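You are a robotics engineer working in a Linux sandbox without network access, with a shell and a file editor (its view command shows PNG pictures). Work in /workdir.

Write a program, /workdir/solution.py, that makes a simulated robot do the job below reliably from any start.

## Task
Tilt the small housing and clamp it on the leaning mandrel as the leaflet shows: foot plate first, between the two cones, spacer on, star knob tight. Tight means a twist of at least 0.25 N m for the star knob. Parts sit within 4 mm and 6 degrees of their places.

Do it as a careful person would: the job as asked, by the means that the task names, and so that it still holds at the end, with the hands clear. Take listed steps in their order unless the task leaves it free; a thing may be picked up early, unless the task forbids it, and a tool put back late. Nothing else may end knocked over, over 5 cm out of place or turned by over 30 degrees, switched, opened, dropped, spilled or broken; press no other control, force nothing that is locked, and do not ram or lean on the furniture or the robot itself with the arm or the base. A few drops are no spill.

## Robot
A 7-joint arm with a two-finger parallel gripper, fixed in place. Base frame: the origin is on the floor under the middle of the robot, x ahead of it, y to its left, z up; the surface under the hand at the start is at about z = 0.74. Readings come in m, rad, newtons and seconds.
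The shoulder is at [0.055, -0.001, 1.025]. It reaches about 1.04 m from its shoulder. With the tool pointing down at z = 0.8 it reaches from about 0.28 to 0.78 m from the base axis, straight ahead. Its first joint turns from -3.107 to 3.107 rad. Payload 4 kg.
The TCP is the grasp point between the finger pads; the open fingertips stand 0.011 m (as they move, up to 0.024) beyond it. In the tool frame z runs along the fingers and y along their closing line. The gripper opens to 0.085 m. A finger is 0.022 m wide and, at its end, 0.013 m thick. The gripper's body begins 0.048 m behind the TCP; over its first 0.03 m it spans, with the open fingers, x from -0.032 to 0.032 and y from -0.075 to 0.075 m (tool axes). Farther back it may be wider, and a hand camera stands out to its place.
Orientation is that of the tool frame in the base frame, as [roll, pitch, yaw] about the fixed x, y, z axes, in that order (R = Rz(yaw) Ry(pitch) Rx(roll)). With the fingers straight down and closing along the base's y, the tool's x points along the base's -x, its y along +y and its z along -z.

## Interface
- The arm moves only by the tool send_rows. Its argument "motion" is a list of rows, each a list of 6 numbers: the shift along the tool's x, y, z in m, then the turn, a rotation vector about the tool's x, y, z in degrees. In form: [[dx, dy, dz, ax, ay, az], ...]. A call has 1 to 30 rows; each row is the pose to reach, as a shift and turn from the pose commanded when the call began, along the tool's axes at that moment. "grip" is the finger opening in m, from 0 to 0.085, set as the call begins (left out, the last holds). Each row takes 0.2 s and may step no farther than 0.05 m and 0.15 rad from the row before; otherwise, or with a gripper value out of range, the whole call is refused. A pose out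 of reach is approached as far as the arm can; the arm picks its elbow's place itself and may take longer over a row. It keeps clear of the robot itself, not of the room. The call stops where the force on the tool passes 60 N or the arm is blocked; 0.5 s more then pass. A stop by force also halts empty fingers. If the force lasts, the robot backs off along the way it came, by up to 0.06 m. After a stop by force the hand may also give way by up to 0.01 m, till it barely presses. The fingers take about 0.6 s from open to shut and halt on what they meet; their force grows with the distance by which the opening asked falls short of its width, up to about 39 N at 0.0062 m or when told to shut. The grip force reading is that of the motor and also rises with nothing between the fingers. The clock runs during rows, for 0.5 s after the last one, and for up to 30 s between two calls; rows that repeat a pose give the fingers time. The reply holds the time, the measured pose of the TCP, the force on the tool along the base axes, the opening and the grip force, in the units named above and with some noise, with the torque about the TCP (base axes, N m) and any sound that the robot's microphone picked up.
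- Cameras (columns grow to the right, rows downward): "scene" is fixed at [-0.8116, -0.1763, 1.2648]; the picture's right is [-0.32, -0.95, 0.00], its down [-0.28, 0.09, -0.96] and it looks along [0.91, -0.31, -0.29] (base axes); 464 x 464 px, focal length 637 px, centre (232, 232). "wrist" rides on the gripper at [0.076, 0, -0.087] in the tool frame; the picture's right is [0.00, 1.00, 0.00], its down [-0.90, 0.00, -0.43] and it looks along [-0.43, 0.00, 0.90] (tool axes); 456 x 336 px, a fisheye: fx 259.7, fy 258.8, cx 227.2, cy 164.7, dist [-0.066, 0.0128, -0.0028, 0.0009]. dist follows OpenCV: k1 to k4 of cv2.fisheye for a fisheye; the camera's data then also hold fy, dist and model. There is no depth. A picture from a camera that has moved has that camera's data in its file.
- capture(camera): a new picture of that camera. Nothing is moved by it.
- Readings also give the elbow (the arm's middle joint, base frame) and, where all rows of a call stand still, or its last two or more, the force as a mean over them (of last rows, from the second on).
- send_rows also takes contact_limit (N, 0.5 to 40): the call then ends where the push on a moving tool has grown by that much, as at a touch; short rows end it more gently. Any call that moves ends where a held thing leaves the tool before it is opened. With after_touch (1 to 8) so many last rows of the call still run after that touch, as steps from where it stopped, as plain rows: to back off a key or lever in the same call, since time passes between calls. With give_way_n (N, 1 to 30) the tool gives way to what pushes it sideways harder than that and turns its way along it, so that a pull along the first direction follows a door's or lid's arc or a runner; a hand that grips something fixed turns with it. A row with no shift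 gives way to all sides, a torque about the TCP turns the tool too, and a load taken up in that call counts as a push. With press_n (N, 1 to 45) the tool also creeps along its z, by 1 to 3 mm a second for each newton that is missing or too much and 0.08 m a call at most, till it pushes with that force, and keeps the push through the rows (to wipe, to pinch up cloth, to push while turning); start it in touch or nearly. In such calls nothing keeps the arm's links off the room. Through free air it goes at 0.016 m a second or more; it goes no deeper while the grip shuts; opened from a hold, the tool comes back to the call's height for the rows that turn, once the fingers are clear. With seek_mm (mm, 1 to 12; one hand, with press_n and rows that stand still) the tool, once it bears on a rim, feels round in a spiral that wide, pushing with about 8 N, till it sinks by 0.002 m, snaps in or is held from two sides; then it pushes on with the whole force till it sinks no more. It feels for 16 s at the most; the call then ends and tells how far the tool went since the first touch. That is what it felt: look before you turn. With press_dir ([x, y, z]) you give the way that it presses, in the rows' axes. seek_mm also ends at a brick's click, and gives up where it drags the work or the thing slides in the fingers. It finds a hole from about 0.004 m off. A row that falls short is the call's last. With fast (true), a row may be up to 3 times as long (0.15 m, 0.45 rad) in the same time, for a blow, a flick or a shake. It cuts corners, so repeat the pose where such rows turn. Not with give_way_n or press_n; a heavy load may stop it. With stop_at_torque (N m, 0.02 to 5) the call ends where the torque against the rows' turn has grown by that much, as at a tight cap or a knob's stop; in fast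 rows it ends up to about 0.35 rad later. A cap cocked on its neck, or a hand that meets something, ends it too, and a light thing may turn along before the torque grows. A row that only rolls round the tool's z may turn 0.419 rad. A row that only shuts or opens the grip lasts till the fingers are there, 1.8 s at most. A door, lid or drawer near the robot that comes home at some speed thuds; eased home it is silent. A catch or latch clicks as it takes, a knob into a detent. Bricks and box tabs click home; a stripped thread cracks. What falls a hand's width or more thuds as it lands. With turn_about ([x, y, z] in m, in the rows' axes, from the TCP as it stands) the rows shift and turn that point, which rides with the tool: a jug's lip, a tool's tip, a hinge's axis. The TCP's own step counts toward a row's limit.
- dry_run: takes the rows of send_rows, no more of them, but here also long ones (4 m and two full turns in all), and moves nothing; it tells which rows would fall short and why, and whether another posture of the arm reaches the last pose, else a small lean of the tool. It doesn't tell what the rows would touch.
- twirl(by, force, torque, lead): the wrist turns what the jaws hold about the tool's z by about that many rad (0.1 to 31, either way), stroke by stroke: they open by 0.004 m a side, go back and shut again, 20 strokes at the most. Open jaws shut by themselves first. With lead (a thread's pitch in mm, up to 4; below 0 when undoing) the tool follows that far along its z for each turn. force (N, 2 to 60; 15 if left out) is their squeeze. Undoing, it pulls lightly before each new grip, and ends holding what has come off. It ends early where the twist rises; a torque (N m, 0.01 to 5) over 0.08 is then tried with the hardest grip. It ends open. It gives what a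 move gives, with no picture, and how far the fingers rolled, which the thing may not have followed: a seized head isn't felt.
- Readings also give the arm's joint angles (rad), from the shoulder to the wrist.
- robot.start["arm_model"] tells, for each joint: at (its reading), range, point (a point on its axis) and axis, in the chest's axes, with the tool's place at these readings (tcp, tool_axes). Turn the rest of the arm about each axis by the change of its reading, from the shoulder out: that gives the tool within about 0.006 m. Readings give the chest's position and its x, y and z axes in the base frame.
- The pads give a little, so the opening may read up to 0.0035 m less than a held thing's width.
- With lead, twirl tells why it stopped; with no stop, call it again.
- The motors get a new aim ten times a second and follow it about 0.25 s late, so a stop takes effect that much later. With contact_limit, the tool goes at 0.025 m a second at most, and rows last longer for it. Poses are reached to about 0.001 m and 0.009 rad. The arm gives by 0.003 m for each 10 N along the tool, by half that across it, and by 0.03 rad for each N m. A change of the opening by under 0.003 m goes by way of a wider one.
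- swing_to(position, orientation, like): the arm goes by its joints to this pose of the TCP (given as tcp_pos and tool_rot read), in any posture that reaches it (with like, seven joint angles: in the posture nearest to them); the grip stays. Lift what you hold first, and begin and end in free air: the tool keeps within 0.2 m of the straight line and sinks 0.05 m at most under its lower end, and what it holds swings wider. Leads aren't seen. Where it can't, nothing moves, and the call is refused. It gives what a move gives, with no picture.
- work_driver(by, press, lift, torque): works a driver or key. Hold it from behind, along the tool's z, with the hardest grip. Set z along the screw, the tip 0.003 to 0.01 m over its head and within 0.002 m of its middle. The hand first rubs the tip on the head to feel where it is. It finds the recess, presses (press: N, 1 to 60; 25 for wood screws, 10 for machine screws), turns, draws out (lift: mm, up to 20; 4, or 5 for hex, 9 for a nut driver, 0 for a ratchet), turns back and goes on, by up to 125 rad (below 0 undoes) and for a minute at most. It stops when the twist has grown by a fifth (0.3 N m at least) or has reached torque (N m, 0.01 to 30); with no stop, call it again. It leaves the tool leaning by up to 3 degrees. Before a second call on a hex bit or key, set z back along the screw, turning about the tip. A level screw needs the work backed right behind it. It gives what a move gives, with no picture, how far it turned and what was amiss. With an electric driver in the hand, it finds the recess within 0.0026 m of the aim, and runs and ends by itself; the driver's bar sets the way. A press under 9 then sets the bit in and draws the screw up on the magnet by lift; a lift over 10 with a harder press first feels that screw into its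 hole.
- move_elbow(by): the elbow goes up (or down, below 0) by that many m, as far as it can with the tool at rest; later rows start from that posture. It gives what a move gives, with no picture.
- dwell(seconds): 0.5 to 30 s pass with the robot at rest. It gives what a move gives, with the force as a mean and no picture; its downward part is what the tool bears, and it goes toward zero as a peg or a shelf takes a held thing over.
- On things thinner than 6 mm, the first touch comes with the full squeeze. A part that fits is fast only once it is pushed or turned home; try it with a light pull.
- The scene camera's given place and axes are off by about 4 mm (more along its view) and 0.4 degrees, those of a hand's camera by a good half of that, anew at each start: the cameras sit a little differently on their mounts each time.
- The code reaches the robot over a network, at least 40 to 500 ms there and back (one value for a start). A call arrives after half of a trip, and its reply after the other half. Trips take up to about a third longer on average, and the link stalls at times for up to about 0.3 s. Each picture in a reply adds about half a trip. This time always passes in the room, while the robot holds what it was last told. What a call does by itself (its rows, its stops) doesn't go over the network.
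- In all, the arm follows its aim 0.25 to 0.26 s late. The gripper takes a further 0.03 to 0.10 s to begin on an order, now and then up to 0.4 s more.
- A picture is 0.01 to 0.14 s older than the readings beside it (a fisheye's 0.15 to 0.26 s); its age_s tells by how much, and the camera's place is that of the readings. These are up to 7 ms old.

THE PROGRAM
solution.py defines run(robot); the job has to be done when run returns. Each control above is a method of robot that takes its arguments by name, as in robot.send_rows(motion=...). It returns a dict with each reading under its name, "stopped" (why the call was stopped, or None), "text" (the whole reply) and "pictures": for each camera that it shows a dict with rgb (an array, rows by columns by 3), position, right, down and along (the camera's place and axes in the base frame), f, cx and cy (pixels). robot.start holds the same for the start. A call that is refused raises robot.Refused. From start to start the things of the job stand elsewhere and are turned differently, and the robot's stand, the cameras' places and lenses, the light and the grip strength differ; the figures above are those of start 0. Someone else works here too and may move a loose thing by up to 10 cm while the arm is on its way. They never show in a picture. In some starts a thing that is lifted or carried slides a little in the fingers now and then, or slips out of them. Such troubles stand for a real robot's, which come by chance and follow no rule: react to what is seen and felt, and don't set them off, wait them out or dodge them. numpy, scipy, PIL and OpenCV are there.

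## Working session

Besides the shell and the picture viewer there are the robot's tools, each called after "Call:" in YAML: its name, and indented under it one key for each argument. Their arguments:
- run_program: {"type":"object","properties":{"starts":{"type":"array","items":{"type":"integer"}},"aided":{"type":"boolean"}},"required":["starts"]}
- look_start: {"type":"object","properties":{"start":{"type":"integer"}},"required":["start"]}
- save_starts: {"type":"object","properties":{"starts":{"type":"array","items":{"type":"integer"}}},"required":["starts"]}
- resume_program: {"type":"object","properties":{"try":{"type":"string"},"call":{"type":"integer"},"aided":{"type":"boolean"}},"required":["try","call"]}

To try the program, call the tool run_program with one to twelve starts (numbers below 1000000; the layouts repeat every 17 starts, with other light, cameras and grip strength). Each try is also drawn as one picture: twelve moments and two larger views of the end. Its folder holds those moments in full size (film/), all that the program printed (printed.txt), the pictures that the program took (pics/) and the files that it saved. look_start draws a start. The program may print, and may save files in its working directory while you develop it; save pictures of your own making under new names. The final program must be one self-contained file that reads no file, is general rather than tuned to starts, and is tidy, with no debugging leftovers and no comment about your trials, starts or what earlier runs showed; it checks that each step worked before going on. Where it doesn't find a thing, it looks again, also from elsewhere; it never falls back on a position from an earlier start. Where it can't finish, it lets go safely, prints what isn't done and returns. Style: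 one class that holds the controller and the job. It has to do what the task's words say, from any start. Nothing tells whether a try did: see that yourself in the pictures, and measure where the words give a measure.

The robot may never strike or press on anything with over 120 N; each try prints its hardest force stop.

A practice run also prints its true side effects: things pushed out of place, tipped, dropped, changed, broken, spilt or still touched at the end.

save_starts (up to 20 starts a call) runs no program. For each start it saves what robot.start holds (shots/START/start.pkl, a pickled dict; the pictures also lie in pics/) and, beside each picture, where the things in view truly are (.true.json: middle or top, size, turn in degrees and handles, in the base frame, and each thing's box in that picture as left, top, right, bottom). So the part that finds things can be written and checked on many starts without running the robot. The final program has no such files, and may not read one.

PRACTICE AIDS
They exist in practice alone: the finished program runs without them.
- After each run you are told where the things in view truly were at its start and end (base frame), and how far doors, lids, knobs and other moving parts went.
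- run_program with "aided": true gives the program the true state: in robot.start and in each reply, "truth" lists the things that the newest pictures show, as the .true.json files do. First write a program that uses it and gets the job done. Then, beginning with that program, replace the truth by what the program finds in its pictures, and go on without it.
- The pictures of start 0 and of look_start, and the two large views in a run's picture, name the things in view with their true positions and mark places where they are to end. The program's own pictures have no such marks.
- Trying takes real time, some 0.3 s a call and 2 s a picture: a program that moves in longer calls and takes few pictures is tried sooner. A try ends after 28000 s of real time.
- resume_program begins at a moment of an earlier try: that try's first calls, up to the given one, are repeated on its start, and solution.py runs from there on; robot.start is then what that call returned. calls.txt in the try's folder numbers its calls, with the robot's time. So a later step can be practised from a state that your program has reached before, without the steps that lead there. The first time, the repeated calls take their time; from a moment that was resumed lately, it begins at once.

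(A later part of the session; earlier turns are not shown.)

```bash
cd /workdir/dev; cat find.py kin.py
```

```text
def fit_mandrel(views, x, reaches=(5, 3, 2, 1.5, 1.5)):
    """Fits the mandrel (x[:8]) together with the wrist camera's mounting error (x[8:])."""
    usual = np.array([x[0], x[1], BENCH + ROOT_HEIGHT, x[3], LEAN, 0, 0, 0, *NO_ERROR])
    spread = [0.01, 0.01, 0.0006, 0.1, 0.001] + [0.0005] * 3 + [0.0012] * 3 + [0.0025] * 3
    return fit(lambda v: (mandrel_bodies(v), v[8:]), x, spread, views, reaches, usual=usual)


def match_mandrel(view, foot, headings, half):
    """Rough parameters of the mandrel for each heading, with their scores, the best first."""
    found = []
    for heading in headings:
        x = np.array([*(foot + 0.0345 * level(heading))[:2], BENCH + ROOT_HEIGHT, heading, LEAN, 0, 0, 0, *NO_ERROR])
        score, shift = best_shift(view, mandrel_bodies(x), NO_ERROR, half)
        x[:3] += shift
        found.append((score, x))
    return sorted(found, key=lambda pair: -pair[0])


def spot_mandrel(view):
    """The best match for the mandrel in one view: (score, parameters)."""
    seeds = blobs(view, "blue", UP * (BENCH + 0.02), 1.0, 0.1, NO_ERROR)[:2]
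    found = [match_mandrel(view, seed, np.radians(np.arange(0, 360, 6)), 0.045)[0] for _, seed in seeds]
    return max(found, key=lambda pair: pair[0], default=(0.0, None))


def place_mandrel(views, rough):
    """The best of several fits around a rough match."""
    foot = mandrel_bodies(rough)[1][1]
    starts = [x for view in views for _, x in match_mandrel(view, foot, rough[3] + np.radians(np.arange(-12, 13, 2)), 0.03)[:4]]
    return max((fit_mandrel(views, x) for x in starts), key=lambda result: result.support)


def colour_share(view, part, origin, axes, mount):
    """How much more of the part's colour lies inside its outline than around it."""
    shape = part.shape
    rim = np.vstack([circle(r / MM, h / MM, 12)[0] for r, h in zip(shape.radii, shape.heights)])
    hull = cv2.convexHull(project(view, origin + rim @ axes.T, mount).astype(np.float32))[:, 0]
    corners = np.vstack([hull, (hull + np.roll(hull, 1, 0)) / 2])
    middle = (hull.min(axis=0) + hull.max(axis=0)) / 2
    shares = []
    for scales in ((0.3, 0.5, 0.65, 0.8), (1.25, 1.45)):
        pixels = middle + np.multiply.outer(scales, corners - middle)
        shares.append(sample(view.classes[part.colour], pixels).sum() / (sample(view.free, pixels).sum() + 3))
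    return shares[0] - shares[1]


def refine(views, part, origin, axes, mount, spread, ways=np.eye(3), others=(), reaches=(4, 3, 2, 1.5, 1.5)):
    """Fits a part's pose near the given one. `spread` limits its shifts along and turns about `ways`."""
    pivot = origin + axes[:, 2] * part.band.height

    def place(x):
        turned = turn(ways @ x[3:])
        return [(part.shape, pivot + turned @ (origin - pivot) + ways @ x[:3], turned @ axes)], mount

    result = fit(place, np.zeros(6), np.maximum(spread, 1e-5), views, reaches, others)
    _, result.origin, result.axes = place(result.x)[0][0]
    shown = result.count / sum(len(outline(part.shape, (view.position - origin) @ axes)[0]) for view in views)
    result.share = np.mean([colour_share(view, part, result.origin, result.axes, mount) for view in views])
    result.support *= ramp(shown, 0.1, 0.45)
    result.merit = result.support * ramp(result.share, 0, part.share)
    return result


def attitudes(part):
    """Ways that a part may lie, about twenty degrees apart."""
    rolls = np.arange(2 if part.sides else 1) * np.pi / max(part.sides, 1)
    for tilt in np.radians([0, 25, 50, 72, 95, 115, 145, 180][:5 if part is SPACER else 8]):
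        for azimuth in np.linspace(0, 2 * np.pi, 1 + int((35 if part is HOUSING else 17) * np.sin(tilt)), endpoint=False):
            for roll in rolls if 0 < tilt < 3 or not part.sides else np.arange(4) * np.pi / 2 / part.sides:
                yield turn(UP * azimuth) @ turn([0, tilt, 0]) @ turn(UP * roll)


def find_pose(views, part, centre, half, mount, others):
    """The best match for a part that lies in any way near a place on the bench."""
    starts = []
    for axes in attitudes(part):
        middle = np.array([*centre[:2], BENCH + 0.003 + (axes[:, 2] * part.height / 2)[2] + underside(part, axes)])
        score, normal, target = 0.0, 1e-2 * np.eye(3), 1e-2 * middle
        for view in views:
            match, shift = best_shift(view, [(part.shape, middle - axes[:, 2] * part.height / 2, axes)], mount, half)
            ray = unit(middle + shift - camera_pose(view, mount)[0])
            across = np.eye(3) - np.outer(ray, ray)
            score, normal, target = score + match, normal + across, target + across @ (middle + shift)
        starts.append((score, np.linalg.solve(normal, target) - axes[:, 2] * part.height / 2, axes))
    starts = [start[1:] for start in sorted(starts, key=lambda start: -start[0])[:12]]
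    matches = []
    for _ in range(3):
        for origin, axes in starts:
            match = refine(views, part, origin, axes, mount, [0.005] * 3 + [0.2] * 3, others=others, reaches=(6, 4, 3, 2, 1.5, 1.5))
            match.merit *= 1 - 0.3 * ramp(BENCH - match.origin[2] + underside(part, match.axes), 0.004, 0.012)
            matches.append(match)
        best = max(matches, key=lambda match: match.merit)
        middle = best.origin + best.axes[:, 2] * part.height / 2
        nudged = best.axes @ turn(np.vstack([np.eye(3), -np.eye(3), [np.pi / 0.17, 0, 0]]) * [0.17, 0.17, 0.3])
        starts = [(middle - axes[:, 2] * part.height / 2, axes) for axes in nudged]
    return max(matches, key=lambda match: match.merit)


def at_rest(part, origin, axes):
    """A fitted pose, made plumb where the part stands flat on the bench or on the board."""
    middle = origin + axes[:, 2] * part.height / 2
    if part is SPACER and axes[2, 2] < 0:
        axes = axes * [1, -1, -1]
    floor = min((BENCH, BOARD), key=lambda z: abs(middle[2] - part.height / 2 - z))
    if axes[2, 2] > 0.997 and abs(middle[2] - part.height / 2 - floor) < 0.004:
        return np.array([*middle[:2], floor]), frame(UP, axes[:, 0])
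    if not part.sides and abs(axes[2, 2]) < 0.999:
        axes = frame(axes[:, 2], UP)
    return middle - axes[:, 2] * part.height / 2, axes


def spot_standing(view, part, centre, half, mount, others):
    """Matches for a part that stands on the level of `centre` within `half` of it, the best first."""
    found = []
    for height in (0.8, 0.0) if part is HOUSING else (0.7,):
        for _, seed in blobs(view, part.colour, centre + UP * height * part.height, half, 2 * part.radius, mount, others)[:3]:
            tries = []
            for yaw in np.arange(4 if part.sides else 1) * np.pi / 2 / max(part.sides, 1):
                origin, axes = np.array([*seed[:2], centre[2]]), turn(UP * yaw)
                score, shift = best_shift(view, [(part.shape, origin, axes)], mount, 0.008 + part.height / 3)
                tries.append((score, origin + shift, axes))
            _, origin, axes = max(tries, key=lambda t: t[0])
            found.append(refine([view], part, origin, axes, mount, [0.005, 0.005, 0.001, 0, 0, 0.2], others=others))
    return sorted(found, key=lambda match: -match.merit)


def spot_board(view, mount):
    """The pose of the peg board if the view shows the whole of it, or None."""
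    plan, spots = plan_of(view, view.classes["wood"] * ramp(view.image[..., 0], 90, 110), UP * BOARD, 0.9, 0.003, mount)
    for corners in patches(plan > 0.5, 1500, 13):
        box = cv2.boxPoints(cv2.minAreaRect(corners))[:, ::-1] * 0.003 + spots[0, 0, :2]
        across, along = sorted((box[1] - box[0], box[2] - box[1]), key=np.linalg.norm)
        if np.abs([np.linalg.norm(along), np.linalg.norm(across)] - 2 * BOARD_HALF).max() < 0.014:
            return np.array([*box.mean(axis=0), BOARD]), frame(UP, np.array([*along, 0]))
    return None


def arm_chain(start):
    """The arm's joints in the base frame, from the model that comes with the first reading."""
    model, chest, axes = start["arm_model"], np.array(start["chest position"]), np.array(start["chest axes"]).T
    return Record(at=np.array(model["at"]), range=np.array(model["range"]),
                  points=chest + np.array(model["point"]) @ axes.T, axes=unit(np.array(model["axis"]) @ axes.T),
                  tcp=chest + axes @ model["tcp"], tool=axes @ np.array(model["tool_axes"]).T)


def forward(chain, joints):
    """TCP, tool axes, and each joint's point and axis at these joint angles."""
    turned, shift, points, axes = np.eye(3), np.zeros(3), [], []
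    for point, axis, own in zip(chain.points, chain.axes, turn(chain.axes * (joints - chain.at)[:, None])):
        points.append(turned @ point + shift)
        axes.append(turned @ axis)
        turned = turned @ own
        shift = points[-1] - turned @ point
    return turned @ chain.tcp + shift, turned @ chain.tool, np.array(points), np.array(axes)


def inverse(chain, position, axes, joints):
    """Joint angles near the given ones that reach a pose, kept away from their limits; or None."""
    low, high = chain.range.T
    for _ in range(60):
        tcp, tool, points, hinges = forward(chain, joints)
        error = np.concatenate([position - tcp, 0.3 * rotvec(axes @ tool.T)])
        jacobian = np.vstack([np.cross(hinges, tcp - points).T, 0.3 * hinges.T])
        inverse_map = jacobian.T @ np.linalg.inv(jacobian @ jacobian.T + 1e-4 * np.eye(6))
        relief = np.maximum(low + 0.4 - joints, 0) - np.maximum(joints - high + 0.4, 0)
        relief[2] -= 0.1 * joints[2]
        relief -= inverse_map @ jacobian @ relief
        step = inverse_map @ error + 0.5 * relief
        if np.linalg.norm(error) < 5e-4 and np.abs(step).max() < 0.01:
            break
        joints = np.clip(joints + step / max(1.0, np.abs(step).max() / 0.35), low, high)
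    return joints if np.linalg.norm(error) < 2e-3 else None
```

```bash
cd /workdir/dev; cat ctl.py
```

```text
def wrap(angle, period=2 * np.pi):
    return (angle + period / 2) % period - period / 2


def bearing(v):
    return np.arctan2(v[1], v[0])


def swivel(start, end):
    """The shortest turn, as a rotation vector, that takes one direction into another."""
    axis = np.cross(start, end)
    return axis / max(np.linalg.norm(axis), 1e-9) * np.arctan2(np.linalg.norm(axis), np.dot(start, end))


def pointing_down(yaw, lean=0.0):
    """Tool axes with x along `yaw` and the fingers leaning that way by `lean`."""
    return frame(-UP, level(yaw)) @ turn([0, lean, 0])


def steps(poses, step):
    """Poses along straight legs through the given ones, near enough to each other for one row each."""
    path = [poses[0]]
    for position, axes in poses[1:]:
        origin, turned = path[-1]
        twist = rotvec(axes @ turned.T)
        count = int(max(np.linalg.norm(position - origin) / step, np.linalg.norm(twist) / 0.12)) + 1
        path += [(origin + (position - origin) * t, turn(twist * t) @ turned) for t in np.arange(1, count + 1) / count]
    return path


def surface(shape, origin, axes):
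    """Points all over a body, for measuring clearance."""
    heights = np.union1d(shape.heights, np.arange(shape.heights[0], shape.heights[-1], 0.008))
    radii = np.interp(heights, shape.heights, shape.radii)
    rings = [circle(r / MM, h / MM, 8 + int(600 * r))[0] for r, h in zip(radii, heights)]
    return origin + np.vstack([shape.points[::2], *rings]) @ axes.T


def hand_boxes(opening):
    return np.vstack([finger_boxes(opening), WRIST_BOXES])


def lowest(boxes, axes):
    """The height of the boxes' lowest corner over the origin of their frame."""
    return np.min(boxes[:, 0] @ axes[2] - boxes[:, 1] @ np.abs(axes[2]))


def gaps(points, boxes, poses):
    """Each point's least distance, up to 0.03 m, from the boxes in any of the poses."""
    low, high = (boxes[:, 0] - boxes[:, 1]).min(axis=0), (boxes[:, 0] + boxes[:, 1]).max(axis=0)
    least = np.full(len(points), 0.03)
    for position, axes in poses:
        local = (points - position) @ axes
        near = ((local > low - 0.03) & (local < high + 0.03)).all(axis=1)
        outside = np.maximum(np.abs(local[near][:, None] - boxes[:, 0]) - boxes[:, 1], 0)
        least[near] = np.minimum(least[near], np.linalg.norm(outside, axis=2).min(axis=1))
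    return least


def clearance(points, boxes, poses):
    return gaps(points, boxes, poses).min(initial=0.03)


def load_clearance(points, part, hold, poses):
    """The least distance between the points and a part that rides with the tool, at `hold` in its frame."""
    least = 0.03
    for position, axes in poses:
        local = (points - position - axes @ hold[0]) @ (axes @ hold[1])
        outside = np.maximum(np.hypot(local[:, 0], local[:, 1]) - part.radius, 0)
        least = np.hypot(outside, local[:, 2] - np.clip(local[:, 2], 0, part.height)).min(initial=least)
    return least


def grasps(part, origin, axes):
    """Ways to take a part that lies so, with the hand from above and the jaws about level; the best first.
    Those by which it can be mounted come before those by which it must be stood up."""
    options = []
    rolls = np.arange(0, 2 * np.pi, np.pi / (10 if part is KNOB else 12))
    for band, roll, slant in product(part.bands, rolls, np.radians(np.arange(-180, 180, 6))):
        tool = axes @ pointing_down(roll, slant)
        if tool[2, 2] > -0.42 or abs(tool[2, 1]) > 0.5:
            continue
        cost = abs(tool[2, 1]) + 0.1 * wrap(bearing(np.cross(tool[:, 1], -UP)) - bearing(origin)) ** 2
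        if part.sides:
            cost += abs(wrap(roll, np.pi / (2 if part is HOUSING else 5)))
        if band is part.band and abs(slant) <= part.slant:
            cost += 1.5 * abs(slant)
        elif part is not HOUSING or band is not part.band or axes[2, 2] > 0.7:
            cost += 3 + 2 * max(slant - 1.1, -slant - 0.75, 0) + 0.3 * (1 + tool[2, 2]) + 0.3 * (band is not part.band)
        else:
            continue
        options.append(Record(cost=cost, band=band, axes=tool, spot=origin + axes[:, 2] * band.height))
    return options


OPEN = 0.085
SPREAD = 0.016
CLEAR = BENCH + 0.29
HOVER = BENCH + 0.15
TWIST = 0.5


class MandrelJob:
    """The controller and the job. InterruptedError: a step went wrong and is to be done again;
    RuntimeError: the job can't go on."""

    def __init__(self, robot):
        self.robot = robot
        self.chain = arm_chain(robot.start)
        self.held = None                     # the part in the fingers
        self.hold = None                     # its pose in the tool's frame
        self.read(robot.start)
        position, axes = picture_pose(robot.start["pictures"]["wrist"])
        self.camera = (position - self.position) @ self.axes, self.axes.T @ axes
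        self.mount = NO_ERROR                # the wrist camera's mounting error
        self.mandrel = self.root = self.shaft = self.board = None
        self.mounted = []
        self.loose = {}                      # poses of the loose parts, by name
        self.last_seen = {}                  # where to look first for those that are missing
        self.bumps = np.zeros((0, 3))        # places where the fingers met something
        self.clutter = np.zeros((0, 3))      # points on the leaflet
        self.bare = np.zeros((201, 201), bool)

    # ------------------------------------------------------------------ controller

    def read(self, reply):
        """Takes in a reply; True unless the call was stopped. The joint angles give a steadier
        pose than the pose reading does."""
        self.state = reply
        self.joints = np.array(reply["joint angles"])
        self.position, self.axes = forward(self.chain, self.joints)[:2]
        self.force = np.array(reply.get("mean force", reply["contact_force"]))
        if self.held is not None and reply["opening"] < 0.015:
            raise InterruptedError(f"the {self.forget_load().name} slipped out of the fingers")
        return not reply["stopped"]

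    def held_pose(self):
        return self.position + self.axes @ self.hold[0], self.axes @ self.hold[1]

    def forget_load(self):
        part, (origin, axes), self.held = self.held, self.held_pose(), None
        self.last_seen[part.name] = origin + axes[:, 2] * part.height / 2
        return part

    def send(self, rows, **options):
        done = self.read(self.robot.send_rows(motion=np.asarray(rows, float).tolist(), **options))
        if not done and self.held is not None:
            self.pause()
        return done

    def pause(self):
        self.read(self.robot.send_rows(motion=[[0.0] * 6] * 3))

    def follow(self, poses, step=0.04, **options):
        """Goes through the poses in straight lines; True unless it was stopped."""
        path = steps([(self.position, self.axes), *poses], step)
        for first in range(0, len(path) - 1, 30):
            origin, turned = path[first]
            rows = [[*(p - origin) @ turned, *np.degrees(rotvec(turned.T @ a))] for p, a in path[first + 1:first + 31]]
            if not self.send(rows, **options):
                return False
        return True

    def move(self, position, axes, **options):
        return self.follow([(position, axes)], **options)

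    def orbit(self, pivot, twist):
        """Turns the hand about a point."""
        turns = turn(np.outer(np.linspace(0, 1, 2 + int(np.linalg.norm(twist) / 0.1))[1:], twist))
        return self.follow([(pivot + t @ (self.position - pivot), t @ self.axes) for t in turns])

    def settle(self, position, axes, within=0.8 * MM):
        """Works off what is left of the arm's error across the tool."""
        for _ in range(4):
            error, twist = position - self.position, rotvec(axes @ self.axes.T)
            if np.linalg.norm(error @ self.axes * [1, 1, 0.4]) < within and np.linalg.norm(twist) < 0.012:
                break
            share = max(0.5, 1 - MM / np.linalg.norm(error))
            self.follow([(self.position + share * error, turn(0.7 * twist) @ self.axes)] * 2, step=0.01)

    def grip(self, opening):
        self.send([[0] * 6], grip=float(np.clip(opening, 0, OPEN)))

    def back_off(self, distance=0.07):
        self.move(self.position - distance * self.axes[:, 2], self.axes, step=0.012)

    def let_go(self):
        """Opens the fingers till they pass all of the held part."""
        self.grip(max(self.state["opening"], 2 * self.forget_load().radius - 0.012) + SPREAD)

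    def posture(self, position, axes):
        """Joint angles for a pose with the elbow up and room to spare at every limit, or None."""
        upright = turn(swivel(axes[:, 2], -UP)) @ axes
        seed = np.array([bearing(position), 0.5, 0, 1.6, 0, 1.0, wrap(bearing(upright[:, 0]) - bearing(position))])
        joints = inverse(self.chain, position, axes, seed)
        if joints is None or np.abs(joints[:, None] - self.chain.range).min() < 0.15 or joints[3] < 0.4 or abs(joints[2]) > 1.0:
            return None
        return joints

    def gate(self, position, axes, height=CLEAR):
        """The point at `height` or above from which a pose is approached: back along the tool,
        and within easy reach."""
        point = position + axes[:, 2] * max(0.0, height - position[2]) / min(axes[2, 2], -0.6)
        point[2] = max(point[2], height)
        shoulder = self.chain.points[1]
        while max(np.linalg.norm(point + 0.31 * back - shoulder) for back in (UP, -axes[:, 2])) > 0.71 \
                and np.hypot(point[0], point[1]) > 0.4:
            point = point - 0.005 * level(bearing(point - shoulder))
        return point + level(bearing(point)) * max(0.0, 0.36 - np.hypot(point[0], point[1]))

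    def route(self, position, axes, height):
        """Poses that lead up to `height`, round the base with the hand or its load upright, and to a pose."""
        plumb = -self.hold[1][:, 2] if self.held is not None and self.hold[1][2, 2] < -0.85 else UP
        gates = [self.gate(self.position, self.axes, height), self.gate(position, axes, height)]
        upright = [turn(swivel(a @ plumb, -UP)) @ a for a in (self.axes, axes)]
        ends = np.array([[bearing(p), np.hypot(p[0], p[1]), p[2], wrap(bearing(a[:, 0]) - bearing(p))]
                         for p, a in zip(gates, upright)])
        ends[0, 3] = self.joints[6] + wrap(ends[0, 3] - self.joints[6])
        poses = [(gates[0], self.axes)]
        for azimuth, radius, z, roll in np.linspace(*ends, 2 + int(np.abs(ends[1] - ends[0]) @ [4, 0, 0, 1])):
            poses.append((level(azimuth) * radius + UP * z,
                          turn(UP * (azimuth + roll - bearing(upright[1][:, 0]))) @ upright[1]))
        return [*poses, (gates[1], axes), (position, axes)]

    def swing(self, position, axes):
        """Goes to a pose in free air by the joints, so that the elbow ends up."""
        joints = self.posture(position, axes)
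        try:
            return joints is not None and self.read(self.robot.swing_to(
                position=position.tolist(), like=joints.tolist(),
                orientation=Rotation.from_matrix(axes).as_euler("xyz").tolist()))
        except self.robot.Refused:
            return False

    def travel(self, position, axes):
        """Takes the empty hand to a pose, over everything on the bench."""
        poses = self.route(position, axes, CLEAR)
        twisted = abs(self.joints[2]) > 0.8 or self.joints[5] < 0
        if not (twisted and self.follow(poses[:1]) and self.swing(*poses[-2])):
            arrived = self.follow(poses[:-1])
            if (not arrived or abs(self.joints[2]) > 1.1) and self.position[2] > CLEAR - 0.03:
                arrived |= self.swing(*poses[-2])
            if not arrived:
                raise InterruptedError(f"the arm was stopped on its way ({self.state['stopped']})")
        if np.linalg.norm(position - poses[-2][0]) > 0.005 and not self.move(position, axes):
            raise InterruptedError(f"the arm was stopped on its way down ({self.state['stopped']})")

    def carry(self, position, axes):
        """Takes the held part to a pose, lifting it no higher than the things in between ask for."""
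        points, hand = np.vstack([self.obstacles(self.held), self.clutter]), hand_boxes(self.state["opening"])
        routes = []
        least = max(self.position[2], BENCH + max(0.07, np.linalg.norm(self.hold[0]) + 0.035))
        for height in least + np.arange(0, max(CLEAR + 0.13 - least, 0.01), 0.025):
            poses = self.route(position, axes, height)
            path = steps(poses, 0.02)
            ground = min(p[2] + lowest(hand, a) for p, a in path) - BOARD
            routes.append((min(clearance(points, hand, path), load_clearance(points, self.held, self.hold, path), ground, 0.018), poses))
            if routes[-1][0] == 0.018:
                break
        if not self.follow(max(routes, key=lambda route: route[0])[1], step=0.025):
            raise InterruptedError(f"the arm was stopped with the {self.held.name} ({self.state['stopped']})")

    def look(self):
        """A wrist picture, taken with the arm at rest."""
        self.pause()
        picture = self.robot.capture(camera="wrist")["pictures"]["wrist"]
        pose = self.position + self.axes @ self.camera[0], self.axes @ self.camera[1]
        return make_view(picture, pose, (self.position, self.axes, self.state["opening"]))

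    def look_around(self, azimuth, radius=0.56):
        """A wide view of the bench in one direction from the robot."""
        self.travel(level(azimuth) * radius + UP * (BENCH + 0.37), pointing_down(azimuth, 0.3))
        return self.look()

    def look_at(self, target, avoid, nearest=0.24):
        """A close view of a point, from a clear place and from a direction unlike those to avoid."""
        points, hand = np.vstack([self.obstacles(None), self.clutter]), hand_boxes(OPEN)
        around, options = target + circle(15, 15, 6)[0], []
        for yaw, lean, distance in product(np.arange(12) * np.pi / 6, (-0.3, 0.0), nearest + np.array([0, 0.06, 0.14])):
            axes = pointing_down(bearing(target) + yaw, lean)
            along = axes @ self.camera[1][:, 2]
            eye = target - distance * along
            hidden = np.any([hidden_by(shape, (around - o) @ a, (eye - o) @ a) for shape, o, a in self.fixture()], axis=0)
            cost = 6 * distance + lean + 0.04 * wrap(yaw) ** 2 + 2 * hidden.mean()
            cost += sum(2 * ramp(along @ other, 0.2, 1.0) ** 2 for other in avoid)
            options.append((cost, eye - axes @ self.camera[0], axes))
        for _, position, axes in sorted(options, key=lambda option: option[0]):
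            path = steps([(self.gate(position, axes), axes), (position, axes)], 0.02)
            if clearance(points, hand, path) > 0.025 and self.posture(position, axes) is not None:
                self.travel(position, axes)
                return self.look()
        return self.look_around(bearing(target))
```

```bash
cd /workdir/dev; cat job.py
```

```text
    # ------------------------------------------------------------------ finding things

    def on_shaft(self, depth):
        """Pose of a part whose lower face is this far from the mandrel's disc."""
        return self.root + self.shaft[:, 2] * depth, self.shaft

    def facing(self, roll=0.0):
        """Tool axes that point down the mandrel; without roll the camera is on top."""
        return frame(-self.shaft[:, 2], UP) @ turn(UP * roll)

    def fixture(self):
        return mandrel_bodies(self.mandrel) + [(part.shape, *self.on_shaft(part.seat)) for part in self.mounted]

    def bodies(self, but):
        """The mandrel and all parts whose place is known, but one."""
        return self.fixture() + [(part.shape, *self.loose[part.name]) for part in PARTS
                                 if part is not but and part.name in self.loose]

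    def obstacles(self, but):
        pegs = [(PEG, self.board[0] + self.board[1][:, 0] * x, self.board[1]) for x in PEG_PLACES] if self.board else []
        return np.vstack([self.bumps, *(surface(*body) for body in self.bodies(but) + pegs)])

    def over_board(self, points):
        return self.board is not None and (np.abs((points - self.board[0]) @ self.board[1])[..., :2] < BOARD_HALF + 0.004).all(axis=-1).any()

    def accept_mandrel(self, result):
        self.mandrel, self.mount = result.x, result.x[8:]
        _, self.root, self.shaft = mandrel_bodies(result.x)[0]

    def find_mandrel(self):
        """Finds the mandrel from afar, then measures it and the wrist camera's mounting close up."""
        picture = self.robot.start["pictures"]["scene"]
        score, rough = spot_mandrel(make_view(picture, picture_pose(picture)))
        first = bearing(rough if score > 0.45 else self.position)
        for offset in (0.0, -0.6, 0.6, -1.2, 1.2, -1.8, 1.8):
            wide = [self.look_around(np.clip(first + offset, -2.6, 2.6))]
            score, rough = spot_mandrel(wide[0])
            if score < 0.3:
                continue
            wide.append(self.look_around(bearing(rough[:3] + 0.3 * level(rough[3]))))
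            result = place_mandrel(wide, rough)
            if result.support < 0.42:
                continue
            self.accept_mandrel(result)
            views = list(wide)
            for depth, roll in ((0.27, np.pi / 2), (0.21, np.pi / 2), (0.21, 0.0)):
                (self.travel if depth > 0.25 else self.move)(self.on_shaft(depth)[0], self.facing(roll))
                views.append(self.look())
                self.accept_mandrel(result := fit_mandrel(views, self.mandrel, (7, 5, 3, 2, 2, 1.5, 1.5)))
                if result.support < 0.42:
                    break
            else:
                for view in wide:
                    self.take_stock(view)
                return
        raise RuntimeError("the mandrel was not found")

    def note_bench(self, view):
        """Notes the peg board, the bare places and the leaflet, as a roof over the patch that it covers."""
        self.board = spot_board(view, self.mount) or self.board
        bench = survey(view, self.bodies(None), self.mount)
        self.bare |= bench.bare
        inward = 0.01 * cv2.distanceTransform(bench.leaflet, cv2.DIST_L2, 3)
        roof = (bench.spots + UP * 1.8 * inward[..., None])[(inward > 0) & (inward < 0.1)]
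        self.clutter = np.unique(np.vstack([self.clutter, roof]).round(2), axis=0)

    def sight(self, view, part, centre, half):
        """Looks for a part that stands on the level of `centre` and notes its pose; True if it was seen."""
        others = self.bodies(part)
        taken = [(origin, shape.radii.max()) for shape, origin, _ in others if origin[2] < BENCH + 0.03]
        for match in spot_standing(view, part, centre, half, self.mount, others):
            if match.merit > 0.55 and all(np.linalg.norm((match.origin - o)[:2]) > r for o, r in taken):
                self.loose[part.name] = match.origin, match.axes
                return True
        return False

    def take_stock(self, view):
        """Notes what a wide view shows of the bench and of the parts that wait on it."""
        self.note_bench(view)
        for part in (ORANGE, WHITE, SPACER, KNOB, HOUSING):
            if part not in self.mounted and part.name not in self.loose and part.name not in self.last_seen:
                self.sight(view, part, UP * part.floor, 0.95)

    def confirm(self, view, part):
        """Finds a loose part again at or near its noted place; True if it was seen."""
        origin, axes = self.loose[part.name]
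        if axes[2, 2] > 0.9999:
            return self.sight(view, part, origin, 0.15)
        match = refine([view], part, origin, axes, self.mount, [0.002] * 3 + [0.02] * 3, others=self.bodies(part))
        if match.merit > 0.45:
            self.loose[part.name] = match.origin, match.axes
        return match.merit > 0.45

    def examine(self, part, place, half):
        """Looks closely, from several sides, for a part that lies in any way within `half` of a place;
        True if it was found."""
        views, place = [], np.array([*place[:2], BENCH + 0.025])
        for count in range(3):
            views.append(self.look_at(place, [view.axes[:, 2] for view in views], 0.2 + max(part.height * 0.8, 0.04)))
            self.note_bench(views[-1])
            others = self.bodies(part)
            seeds = blobs(views[-1], part.colour, place, half, 2 * part.radius, self.mount, others)
            seeds = [(strength - np.linalg.norm(seed - place), seed) for strength, seed in seeds if strength > 0.1]
            if seeds and half > 0.04:
                place, half = max(seeds, key=lambda pair: pair[0])[1], 0.04
            if count == 0:
                continue
            match = find_pose(views, part, place, 0.01 + part.radius, self.mount, others)
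            if match.merit > (0.58 if count == 1 else 0.48):
                self.loose[part.name] = at_rest(part, match.origin, match.axes)
                return True
            if match.merit < 0.3:
                break
        return False

    def locate(self, part):
        """Makes sure that a loose part's pose is known: looks where it was last, then from more and
        more places, and examines each patch that could be the part."""
        near = self.last_seen.get(part.name)
        if part.name in self.loose or near is not None and self.examine(part, near, 0.13):
            return
        near = self.on_shaft(TIP)[0] if near is None else near
        for radius in (0.56, 0.44):
            tried = []
            for offset in (0.0, -0.4, 0.4, -0.85, 0.85):
                view = self.look_around(bearing(near) + offset, radius)
                self.take_stock(view)
                if part.name in self.loose:
                    return
                seeds = blobs(view, part.colour, UP * (BENCH + 0.025), 0.95, 2 * part.radius, self.mount, self.bodies(part))
                seeds = [(strength - 0.6 * np.linalg.norm((seed - near)[:2]), seed) for strength, seed in seeds
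                         if strength > 0.12 and all(np.linalg.norm(seed - other) > 0.04 for other in tried)]
                for _, seed in sorted(seeds, key=lambda pair: -pair[0])[:2]:
                    if self.examine(part, seed, 0.05):
                        return
                    tried.append(seed)
        raise RuntimeError(f"the {part.name} was not found")

    def lose(self, part):
        self.last_seen[part.name] = self.loose.pop(part.name)[0]

    # ------------------------------------------------------------------ picking up and setting down

    def fit_grasp(self, part, grasp, points):
        """Works out where the hand goes for a grasp; what its nearness to things costs, or None."""
        (origin, axes), band, tool = self.loose[part.name], grasp.band, grasp.axes
        grasp.opening = min(OPEN, band.width + SPREAD)
        shut, wide = hand_boxes(band.width), hand_boxes(grasp.opening)
        position = grasp.spot - tool[:, 2] * (fingertip(band.width) - band.bite)
        tips = np.array(list(product((-0.011, 0.011), (-1, 1), [0.02]))) * [1, band.width / 2 + 0.008, 1]
        floor = BOARD if self.over_board(position + tips @ tool.T) else BENCH
        lift = max(0.0, floor + 0.003 - position[2] - lowest(shut[PADS], tool))
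        grasp.position = position + UP * lift
        if lift * -tool[2, 2] > band.bite + 0.002 or lift * abs(tool[2, 0]) > 0.0085 \
                or grasp.position[2] + lowest(np.delete(wide, PADS, 0), tool) < floor + 0.006:
            return None
        own, here = surface(part.shape, origin, axes), [(grasp.position, tool)]
        if clearance(own, np.delete(shut, PADS, 0), here) < 0.003 or clearance(own, hand_boxes(band.width + 0.005)[PADS], here) == 0:
            return None
        grasp.hover = grasp.position - tool[:, 2] * np.clip((HOVER - grasp.position[2]) / -tool[2, 2], 0.07, 0.13)
        path = steps([*here, (grasp.hover, tool), (self.gate(grasp.hover, tool), tool)], 0.02)
        room = clearance(points, wide, path[:1])
        if room > 0.003:
            overhead = points[points[:, 2] > own[:, 2].max() + 0.01]
            hold = (origin - grasp.position) @ tool, tool.T @ axes
            room = min(clearance(points, wide, path), load_clearance(overhead, part, hold, path[1:6]) + 0.002)
        if room <= 0.003:
            return None
        crowding = np.sum(ramp(gaps(self.clutter, wide, path), 0.03, 0.0))
        return 1.5 * ramp(room, 0.02, 0.003) ** 2 + min(0.03 * crowding, 6) + 40 * lift

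    def plan_grasp(self, part):
        """The grasp of a loose part that best keeps hand and load clear of everything."""
        points, best = self.obstacles(part), Record(cost=np.inf)
        options = grasps(part, *self.loose[part.name])
        for grasp in options:
            grasp.cost -= 0.15 * (np.linalg.norm(rotvec(grasp.axes @ self.axes.T)) < 0.14)
        for grasp in sorted(options, key=lambda option: option.cost):
            if grasp.cost >= best.cost:
                break
            extra = self.fit_grasp(part, grasp, points)
            if extra is not None and grasp.cost + extra < best.cost \
                    and all(self.posture(point, grasp.axes) is not None for point in (grasp.position, grasp.hover)):
                grasp.cost += extra
                best = grasp
        if best.cost == np.inf:
            self.lose(part)
            raise InterruptedError(f"there is no room to take the {part.name}")
        return best

    def fetch(self, part):
        """Finds a loose part, checks on it from close by and picks it up so that it can be mounted."""
        for _ in range(12):
            self.locate(part)
            grasp = self.plan_grasp(part)
            self.travel(grasp.hover, grasp.axes)
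            self.grip(grasp.opening)
            view = self.look()
            self.board = spot_board(view, self.mount) or self.board
            if not self.confirm(view, part):
                self.lose(part)
                continue
            for other in PARTS:
                if other is not part and other.name in self.loose:
                    self.confirm(view, other)
            grasp = self.plan_grasp(part)
            if np.linalg.norm(grasp.hover - self.position) > 0.015 or np.linalg.norm(rotvec(grasp.axes @ self.axes.T)) > 0.15 \
                    or abs(grasp.opening - self.state["opening"]) > 0.004 or not self.take(part, grasp):
                continue
            if self.mountable():
                return
            self.set_down()
        raise InterruptedError(f"the {part.name} could not be picked up")

    def take(self, part, grasp):
        """Goes down over the part, centres the fingers on it, shuts them and lifts; False if that fails."""
        origin, axes = self.loose[part.name]
        self.follow([(grasp.hover, grasp.axes), (grasp.position - 0.045 * grasp.axes[:, 2], grasp.axes)], step=0.02)
        if self.move(grasp.position, grasp.axes, step=0.005, contact_limit=5):
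            spread = [0.003, 0.003, 0.0005, 0, 0, 0.05] if axes[2, 2] > 0.9999 else [0.003, 0.003, 0.001] + [0.02] * 3
            seen = refine([self.look()], part, origin, axes, self.mount, spread, others=self.bodies(part), reaches=(8, 5, 3, 2, 1.5))
            shift = (seen.origin + seen.axes[:, 2] * grasp.band.height - grasp.spot) * [1, 1, 0]
            if seen.support > 0.3 and np.linalg.norm(shift) < 0.006:
                self.settle(grasp.position + shift, grasp.axes)
                self.grip(0)
                if abs(self.state["opening"] - grasp.band.width) < 0.005:
                    self.held, self.hold = part, ((seen.origin - self.position) @ self.axes, self.axes.T @ seen.axes)
                    self.bumps = self.bumps[:0]
                    del self.loose[part.name]
                    rise = UP * (0.03 if origin[2] > BENCH + 0.004 and axes[2, 2] > 0.9 else 0.012)
                    self.move(self.position + rise, self.axes, step=0.008)
                    return True
                self.grip(grasp.opening)
            self.lose(part)
        else:
            tips = [(0, side * (grasp.opening / 2 + 0.006), fingertip(grasp.opening)) for side in (-1, 1)]
            self.bumps = np.vstack([self.bumps, self.position + tips @ self.axes.T])
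        self.move(grasp.hover, grasp.axes, step=0.02)
        return False

    def measure_hold(self):
        """Sees how the part now sits in the fingers."""
        view, part = self.look(), self.held
        origin, axes = self.held_pose()
        pivot = self.position + self.axes[:, 2] * (fingertip(self.state["opening"]) - part.band.bite)
        starts = []
        for tilt in np.arange(-0.7, 0.71, 0.1):
            turned = turn(self.axes[:, 1] * tilt)
            pose = pivot + turned @ (origin - pivot), turned @ axes
            score, shift = best_shift(view, [(part.shape, *pose)], self.mount, 0.012, self.axes.T[::2])
            starts.append((score, pose[0] + shift, pose[1]))
        starts = [(0.0, origin, axes), *sorted(starts, key=lambda start: -start[0])[:3]]
        matches = [refine([view], part, o, a, self.mount, [0.003, 0.001, 0.003, 0.01, 0.05, 0.03], self.axes,
                          reaches=(5, 3, 2, 1.5, 1.5)) for _, o, a in starts]
        matches[0].support += 0.03
        best = max(matches, key=lambda match: match.support)
        if best.support > 0.3:
            self.hold = (best.origin - self.position) @ self.axes, self.axes.T @ best.axes

    def slant(self):
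        """The hand's lean at which the held part is upright."""
        return np.arctan2(self.hold[1][0, 2], -self.hold[1][2, 2])

    def mountable(self):
        band = self.held.band
        return abs(self.slant()) < self.held.slant + 0.12 and abs(self.state["opening"] - band.width) < 0.005 \
            and (self.hold[0] + self.hold[1][:, 2] * band.height)[2] > -0.01

    def plan_set_down(self):
        """The tool's pose that has the held part on a free place nearby, as upright as the hand can lean."""
        (offset, attitude), points = self.hold, np.vstack([self.obstacles(self.held), self.clutter])
        hand = hand_boxes(self.state["opening"] + SPREAD)
        places = grid(UP * BENCH, 1.0, 0.01).reshape(201, 201, 3)[::3, ::3].reshape(-1, 3)
        room = 0.01 * cv2.distanceTransform(self.bare.astype(np.uint8), cv2.DIST_L2, 3)[::3, ::3].ravel()
        places, room = places[room > 0.04], room[room > 0.04]
        room = np.minimum(room, [np.linalg.norm((points - place)[:, :2], axis=1).min() for place in places])
        cost = np.linalg.norm((places - self.position)[:, :2], axis=1) + 6 * np.maximum(0.1 - room, 0) \
            + 3 * np.maximum(np.abs(np.hypot(places[:, 0], places[:, 1]) - 0.56) - 0.06, 0)
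        for lean in np.linspace(np.clip(self.slant(), -1.2, 1.2), 0, 13):
            leaning = pointing_down(0, lean)
            rest = underside(self.held, leaning @ attitude) - (leaning @ offset)[2]
            height = max(rest, 0.003 - lowest(hand, leaning))
            if lean and height > rest + 0.01:
                continue
            rolls = [1.4, -1.4, 1.7, -1.7, 1.1, -1.1, 2.0, -2.0]
            rolls = sorted(rolls + ([0.0, 0.6, -0.6] if abs(lean) < 0.4 else []), key=lambda roll: roll * self.joints[6] < 0)
            for place, roll in product(places[np.argsort(cost)[:20]], rolls):
                axes = pointing_down(bearing(place) + roll, lean)
                position = place + UP * height - axes @ offset * [1, 1, 0]
                back = position - 0.07 * axes[:, 2]
                path = steps([(p, axes) for p in (position + 0.05 * UP, position, back, self.gate(back, axes))], 0.025)
                if clearance(points, hand, path) > 0.02 and self.posture(position, axes) is not None:
                    return position, axes
        raise RuntimeError(f"there is no free place for the {self.held.name}")

    def set_down(self):
        """Sets the held part down on the bench, to take it anew."""
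        position, axes = self.plan_set_down()
        self.carry(position + 0.035 * UP, axes)
        self.measure_hold()
        self.move(position - 0.012 * UP, axes, step=0.004, contact_limit=3)
        self.let_go()
        self.back_off()

    # ------------------------------------------------------------------ at the mandrel

    def depth(self):
        """How far the held part's lower face is from the mandrel's disc."""
        return (self.held_pose()[0] - self.root) @ self.shaft[:, 2]

    def carrying(self, depth, axes=None):
        """The tool's pose that has the held part on the mandrel's axis. The housing would droop
        between level jaws, so for it they stand one over the other."""
        if axes is None:
            axes = self.facing(np.pi / 2 if self.held is HOUSING else 0.0) @ turn(swivel(self.hold[1][:, 2], -UP))
        return self.on_shaft(depth)[0] - axes @ self.hold[0], axes

    def push(self, depth, axes=None, limit=10, step=0.005):
        """Slides the held part along the mandrel, easing side loads where it binds; True once it is there."""
        aside = np.zeros(3)
        for _ in range(3):
            position, axes = self.carrying(depth, axes)
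            self.move(position + aside, axes, step=step, contact_limit=limit)
            if self.depth() < depth + 0.004:
                return True
            if self.depth() > TIP - 0.004:
                break
            position = self.carrying(self.depth() + 0.004, axes)[0]
            aside = self.position - position + 0.15 * MM * self.force
            aside -= self.shaft[:, 2] * (aside @ self.shaft[:, 2])
            self.move(position + aside, axes, step=step)
        return False

    def line_up(self):
        """Brings the held part to just before the mandrel's tip."""
        self.measure_hold()
        if not self.mountable():
            raise InterruptedError(f"the {self.held.name} has shifted in the fingers")
        self.move(*self.carrying(TIP + 0.006), step=0.008)
        self.settle(*self.carrying(TIP + 0.006), within=0.5 * MM)

    def seek(self):
        self.send([[0] * 6] * 3, press_n=8, seek_mm=4, press_dir=(-self.hold[1][:, 2]).tolist())

    def slide_on(self, part):
        """Puts the held part over the tip and takes it down to its seat."""
        for attempt in range(4):
            self.line_up()
            entered = self.push(TIP - 0.025 if part is not SPACER else TIP - 0.02, limit=6, step=0.003)
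            if not entered and attempt and self.depth() > TIP - 0.004:
                self.seek()
                self.hold = (self.on_shaft(self.depth())[0] - self.position) @ self.axes, self.hold[1]
                entered = self.depth() < TIP - 0.002
            if entered or self.depth() < TIP - 0.008:
                break
            self.move(*self.carrying(TIP + 0.02), step=0.008)
        else:
            raise InterruptedError(f"the {part.name} does not go over the mandrel's tip")
        if part is ORANGE:
            self.push(0.092)
            self.swivel_up()
        self.seat()

    def swivel_up(self):
        """Lets the part on the shaft turn between the pads until the hand is upright, so that the
        palm passes over the shaft's tip."""
        origin, axes = self.held_pose()
        self.orbit(origin + axes[:, 2] * (self.held.band.height - 0.001), swivel(self.axes[:, 2], -UP))
        self.hold = (origin - self.position) @ self.axes, self.axes.T @ axes

    def skew(self, axes):
        """How far the housing's foot plate is turned from square with the mandrel."""
        return wrap(bearing(self.shaft.T @ axes[:, 0]), np.pi / 2)

    def seat(self):
        """Pushes the held part home along the mandrel and leaves it there."""
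        self.push(self.held.seat - 0.001, self.axes)
        if self.held is HOUSING:
            self.orbit(self.root, -self.skew(self.held_pose()[1]) * self.shaft[:, 2])
        self.let_go()
        self.back_off()

    def inspect(self, part):
        """Sees from the side how a part sits on the mandrel; None if it isn't on it."""
        axis, avoid = self.shaft[:, 2], [self.shaft[:, 2], -self.shaft[:, 2]]
        target = self.on_shaft(part.seat + 0.7 * part.height)[0]
        spread = [0.005, 0.002, 0.005, 0.02, 0.06, 0.1] if part is HOUSING else [0.001, 0.001, 0.005, 0.003, 0.003, 0.1]
        for _ in range(2):
            view, matches = self.look_at(target, avoid), []
            for depth, roll in product(np.arange(part.seat, TIP, 0.007), np.arange(3 if part.sides else 1) * 2 * np.pi / 3):
                origin, axes = self.on_shaft(depth)
                matches.append(refine([view], part, origin, axes @ turn(UP * roll / max(part.sides, 1)), self.mount,
                                      spread, self.shaft, self.fixture(), (5, 4, 3, 2, 1.5, 1.5)))
            best = max(matches, key=lambda match: match.merit)
            if best.merit > 0.45:
                best.depth = (best.origin - self.root) @ axis
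                return best
            avoid.append(view.axes[:, 2])
        return None

    def reach_on_shaft(self, part, depth):
        """Brings the open fingers round a part that sits on the mandrel."""
        axes = frame(-UP, -self.shaft[:, 2]) if part is ORANGE else self.facing(np.pi / 2 if part is HOUSING else 0.0)
        position = self.on_shaft(depth + part.band.height)[0] - axes[:, 2] * (fingertip(part.band.width) - part.band.bite)
        self.travel(position - 0.07 * axes[:, 2], axes)
        self.grip(OPEN if part is HOUSING else part.band.width + SPREAD)
        self.move(position, axes, step=0.005, contact_limit=6)
        self.settle(position, axes)

    def push_home(self, part, seen):
        """Takes a part that has stuck on the mandrel once more and seats it."""
        self.reach_on_shaft(part, seen.depth)
        self.grip(0)
        axes = turn(swivel(seen.axes[:, 2], self.shaft[:, 2])) @ seen.axes
        self.held, self.hold = part, ((self.on_shaft(seen.depth)[0] - self.position) @ self.axes, self.axes.T @ axes)
        self.seat()

    def start_thread(self):
        """Sets the held knob on the thread and turns it on until a light pull shows that it holds."""
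        axis = self.shaft[:, 2]
        for attempt in range(4):
            self.line_up()
            self.move(*self.carrying(TIP - 0.008), step=0.002, contact_limit=3)
            if attempt or self.depth() > TIP - 0.0015:
                self.seek()
            angle = min(4.0, self.state["joints allow a turn about the tool's z of"][0] - 0.5)
            rows = [[0, 0, 0, *np.degrees(-self.hold[1][:, 2] * a)] for a in np.linspace(0, angle, 31)[1:]]
            self.send(rows, turn_about=self.hold[0].tolist(), press_n=5, press_dir=(-self.hold[1][:, 2]).tolist(),
                      stop_at_torque=0.3)
            pressed = self.position, self.axes
            for _ in range(8):
                self.send([[*(0.001 * axis) @ self.axes, 0, 0, 0]] * 3)
                if self.force @ axis < -2.5:
                    self.let_go()
                    self.back_off(0.05)
                    return
            self.move(pressed[0] + 0.03 * axis, pressed[1], step=0.008)
            self.orbit(self.root, angle * axis)
        raise InterruptedError("the star knob does not take the thread")

    def tighten(self, depth):
        """Runs the knob down the thread until the twist has risen to TWIST."""
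        self.reach_on_shaft(KNOB, depth)
        axis, reach = self.shaft[:, 2], KNOB.band.height + fingertip(KNOB.band.width) - KNOB.band.bite
        for _ in range(6):
            self.read(self.robot.twirl(by=15, force=20, torque=TWIST, lead=1.75))
            tight = "torque asked" in (self.state["stopped"] or "")
            if tight:
                break
            depth = max(KNOB.seat, depth - self.state["fingers rolled"] * 1.75 * MM / (2 * np.pi))
            pose = self.on_shaft(depth + reach)[0], turn(swivel(self.axes[:, 2], -axis)) @ self.axes
            self.move(*pose, step=0.004)
            self.settle(*pose)
        self.grip(KNOB.band.width + SPREAD)
        self.back_off(0.05)
        if not tight:
            raise InterruptedError("the star knob does not get tight")

    # ------------------------------------------------------------------ the job

    def free_hand(self):
        """After trouble: leaves any held part on the mandrel or on the bench, and draws the open hand back."""
        try:
            if self.held is not None and self.on_mandrel(self.held_pose()[0], TIP - 0.008):
                self.let_go()
            elif self.held is not None:
                self.back_off(0.04)
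                self.set_down()
                return
        except InterruptedError as trouble:
            print(f"Trouble: {trouble}.")
        if self.held is not None:
            self.move(self.position * [1, 1, 0] + UP * BENCH, self.axes, step=0.005, contact_limit=3)
            self.let_go()
        self.back_off(0.04 if self.position[2] < CLEAR else 0.0)
        self.grip(OPEN)

    def on_mandrel(self, point, depth):
        x, y, z = (point - self.root) @ self.shaft
        return np.hypot(x, y) < 0.03 and z < depth

    def put_on(self, part):
        """Fetches a part and mounts it, until it is seen to sit in its place."""
        tight = part is not KNOB
        for _ in range(16):
            try:
                last = self.last_seen.get(part.name)
                seen = self.inspect(part) if last is not None and self.on_mandrel(last, TIP + part.height / 2 + 0.01) else None
                if seen is None:
                    self.fetch(part)
                    self.carry(*self.carrying(TIP + 0.035))
                    self.start_thread() if part is KNOB else self.slide_on(part)
                elif tight and seen.depth < part.seat + 0.005 and (part is not HOUSING or abs(self.skew(seen.axes)) < 0.09):
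                    self.mounted.append(part)
                    return
                elif part is KNOB:
                    self.tighten(seen.depth)
                    tight = True
                else:
                    self.push_home(part, seen)
            except InterruptedError as trouble:
                print(f"Trouble: {trouble}.")
                self.free_hand()
        raise RuntimeError(f"the {part.name} does not get into its place")

    def run(self):
        try:
            self.find_mandrel()
            for part in PARTS:
                self.locate(part)
            for part in PARTS:
                self.put_on(part)
            print("Done: the housing is clamped on the mandrel and the star knob is tight.")
        except (RuntimeError, InterruptedError, self.robot.Refused) as trouble:
            print(f"Stopped: {trouble}. Not mounted:", ", ".join(p.name for p in PARTS if p not in self.mounted))
            self.free_hand()
        self.move(self.gate(self.position, self.axes, CLEAR + 0.03), self.axes)
```

```bash
cd /workdir/dev; cat harness.py; cat calls.py; cat dv.py
```

```text
import pickle as _pickle, time as _time, inspect as _inspect, traceback as _tb
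_NAMES={'orange cone':'orange cone','housing':'small housing','white cone':'white cone','spacer':'brass spacer','star knob':'star knob'}
class Logger:
    """Development only: records pictures, truth and replies."""
    def __init__(s, robot):
        s._r=robot; s.start=robot.start; s.Refused=robot.Refused; s.last=robot.start; s.log=[('start',robot.start)]; s.n=0; s.truth={}; s.calls=[]; s.job=None
    def __getattr__(s,name):
        f=getattr(s._r,name)
        def call(**kw):
            r=f(**kw); s.n+=1
            who='/'.join(x.function for x in _inspect.stack(0)[1:7] if x.function not in ('call','wrapped','send','follow','move','look','run','<module>'))[:50]
            if name=='capture':
                q=dict(r); q.update({k:v for k,v in s.last.items() if k not in r and k!='pictures'})
                j=s.job; q['job']=dict(mandrel=j.mandrel,hold=j.hold,held=j.held and j.held.name,loose=dict(j.loose),mounted=[p.name for p in j.mounted],n=s.n,board=j.board) if j else None
                s.log.append((who,q)); s.truth={t['name']:t for t in r.get('truth',[])}
            elif name!='dry_run':
                s.last=r; s.calls.append((s.n,who,name,{k:v for k,v in kw.items() if k!='motion'},{k:v for k,v in r.items() if k not in('pictures','text','truth')}))
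                extra=[k for k in r if k not in ('stopped','text','time','tcp_pos','tool_rot','contact_force','mean force','torque','opening','grip_force','joint angles','elbow','chest position','chest axes','truth','pictures',"joints allow a turn about the tool's z of",'strokes')]
                if r['stopped'] or extra: print('    #',s.n,r['time'],who[:24],str(r['stopped'])[11:50],'F%.0f'%np.linalg.norm(r['contact_force']),{k[:20]:r[k] for k in extra if not k.startswith('stopped in')})
            return r
        return call
    def save(s): _pickle.dump(s.log,open('log.pkl','wb')); _pickle.dump(s.calls,open('calls.pkl','wb'))

def _watch(j,log):
    def hook(name,after):
        f=getattr(j,name)
        def wrapped(*a,**k):
            before=dict(hold=j.hold); r=f(*a,**k); after(r,before,*a); return r
        setattr(j,name,wrapped)
    mm=lambda v:(np.asarray(v)*1e3).round(1)
    def true_err(part,origin,axes,F):
        t=log.truth.get(_NAMES[part.name])
        return '' if t is None else 'err %s'%mm((origin+axes[:,2]*part.height/2-t['centre'])@F)
    tag=lambda:'%d t%.0f'%(log.n,log.last['time'])
    hook('find_mandrel',lambda r,b:print(tag(),'mandrel',mm(j.root),np.degrees(j.mandrel[3:5]).round(2),'mount',mm(j.mount),list(j.loose)))
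    def pl(r,b,p):
        a=r.axes.T@j.loose[p.name][1][:,2]
        print(tag(),' plan',p.name,mm(r.spot),'tilt %.0f band %.0f slant %.0f lean %.0f cost %.2f'%(np.degrees(np.arccos(min(1,j.loose[p.name][1][2,2]))),r.band.height*1e3,np.degrees(np.arctan2(a[0],-a[2])),np.degrees(np.arcsin(r.axes[2,0])),r.cost))
    hook('plan_grasp',pl)
    def ex(r,b,p,*a):
        t=log.truth.get(_NAMES[p.name]); o=j.loose.get(p.name)
        print(tag(),' examine',p.name,r,r and 'tilt %.0f %s'%(np.degrees(np.arccos(min(1,o[1][2,2]))),true_err(p,*o,np.eye(3))),t and (t['centre'],t['tilt']))
    hook('examine',ex)
    hook('plan_set_down',lambda r,b:print(tag(),' setdown',mm(r[0]),'slant %.0f lean %.0f'%(np.degrees(j.slant()),np.degrees(np.arcsin(r[1][2,0])))))
    hook('set_down',lambda r,b:print(tag(),' set',j.joints.round(1)))
    hook('take',lambda r,b,p,g:print(tag(),' take',r,log.last['opening'],log.last['grip_force'],mm(j.hold[0]) if r else ''))
    hook('measure_hold',lambda r,b:print(tag(),' hold',mm(j.hold[0]),'moved',mm(j.hold[0]+j.hold[1][:,2]*j.held.band.height-b['hold'][0]-b['hold'][1][:,2]*j.held.band.height),np.degrees(rotvec(j.hold[1]@b['hold'][1].T)).round(1),true_err(j.held,*j.held_pose(),j.axes)))
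    hook('push',lambda r,b,d,*a:print(tag(),' push',mm(d),r,mm(j.depth()),'F',(j.force@j.shaft).round(1),'q',j.joints.round(1)[[2,4,6]]))
    hook('seek',lambda r,b:print(tag(),' seek',mm(j.depth())))
    def insp(r,b,p):
        t=log.truth.get(_NAMES[p.name]); print(tag(),'SEAT',p.name,None if r is None else '%s merit %.2f skew %.0f'%(mm(r.depth),r.merit,np.degrees(j.skew(r.axes))),t and 'true %s tilt %s'%(mm((t['centre']-j.root)@j.shaft-UP*p.height/2),t['tilt']))
    hook('inspect',insp)

class _Tee:
    def __init__(s): s.f=open('full.txt','w')
    def __call__(s,*a):
        t=' '.join(map(str,a)); s.f.write(t+'\n'); s.f.flush()
        if any(w in t for w in ('Done','Stopped','Trouble','left the hand','cpu')): _print(t[:200])
_print=print
def run(robot):
    global print
    print=_Tee()
    np.set_printoptions(suppress=True,linewidth=200,precision=3)
    log=Logger(robot); j=MandrelJob(log); log.job=j; _watch(j,log); t0=_time.process_time()
    try: j.run()
    finally: log.save(); print('cpu %.0f'%(_time.process_time()-t0))
import pickle,sys,numpy as np
np.set_printoptions(suppress=True,linewidth=200,precision=3)
C=pickle.load(open(f'/workdir/runs/{sys.argv[1]}/calls.pkl','rb')); a,b=int(sys.argv[2]),int(sys.argv[3])
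for n,who,name,kw,r in C:
    if a<=n<=b: print(n,r['time'],who[:22],name[:5],{k:(round(v,3) if isinstance(v,float) else v) for k,v in kw.items() if not isinstance(v,list)},r['tcp_pos'],np.array(r['tool_rot']).round(2),r.get('mean force',r['contact_force']),r['torque'],r['opening'],r['grip_force'],(r['stopped'] or '')[:40],r.get('heard',''))
import pickle,json,os
for f in ('vis','see','shapes','find'): exec(open(f'/workdir/dev/{f}.py').read())
from met import tile
import met2; draw=met2.draw; ringfit=met2.ringfit
np.set_printoptions(suppress=True,linewidth=170,precision=3)
def hand(d): return np.array(d['tcp_pos']),Rotation.from_euler('xyz',d['tool_rot']).as_matrix(),d['opening']
def hand_of_pic(p,opening=0.085):
    C=np.column_stack([p[k] for k in ('right','down','along')]); M=np.array([[0,1,0],[-0.9027,0,-0.4302],[-0.4302,0,0.9027]]).T
    R=C@M.T; return np.array(p['position'])-R@[0.076,0,-0.087],R,opening
exec(open('/workdir/dev/kin.py').read())
def logviews(run,only=None):
    L=pickle.load(open(f'/workdir/runs/{run}/log.pkl','rb')); ch=arm_chain(L[0][1]); out=[]
    p,R=forward(ch,np.array(L[0][1]['joint angles']))[:2]; c,C=picture_pose(L[0][1]['pictures']['wrist']); cam=(c-p)@R,R.T@C
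    for k,(t,r) in enumerate(L):
        if r.get('pictures') and 'wrist' in r['pictures']:
            p,R=forward(ch,np.array(r['joint angles']))[:2]
            out.append((t,make_view(r['pictures']['wrist'],(p+R@cam[0],R@cam[1]),(p,R,r['opening'])) if only is None or k in only else None,r))
    return out
def starts(ids):
    for i in ids:
        d=pickle.load(open(f'/workdir/shots/{i}/start.pkl','rb')); T={}
        for c in ('scene','wrist'):
            for t in json.load(open(f'/workdir/shots/{i}/pics/000_{c}.true.json'))['things']: T[t['name']]=t
        yield i,d,T
def scatter(sets,title='',W=300):
    im=np.full((W,W,3),255,np.uint8)
    for k in range(11): cv2.line(im,(k*W//10,0),(k*W//10,W),(225,)*3); cv2.line(im,(0,k*W//10),(W,k*W//10),(225,)*3)
    for xy,c in sets:
        for x,y in xy: cv2.circle(im,(int(x*(W-1)),int((1-y)*(W-1))),2,c,-1)
    cv2.putText(im,title,(3,12),0,0.45,(0,0,0),1); cv2.rectangle(im,(0,0),(W-1,W-1),(0,0,0)); return im
```

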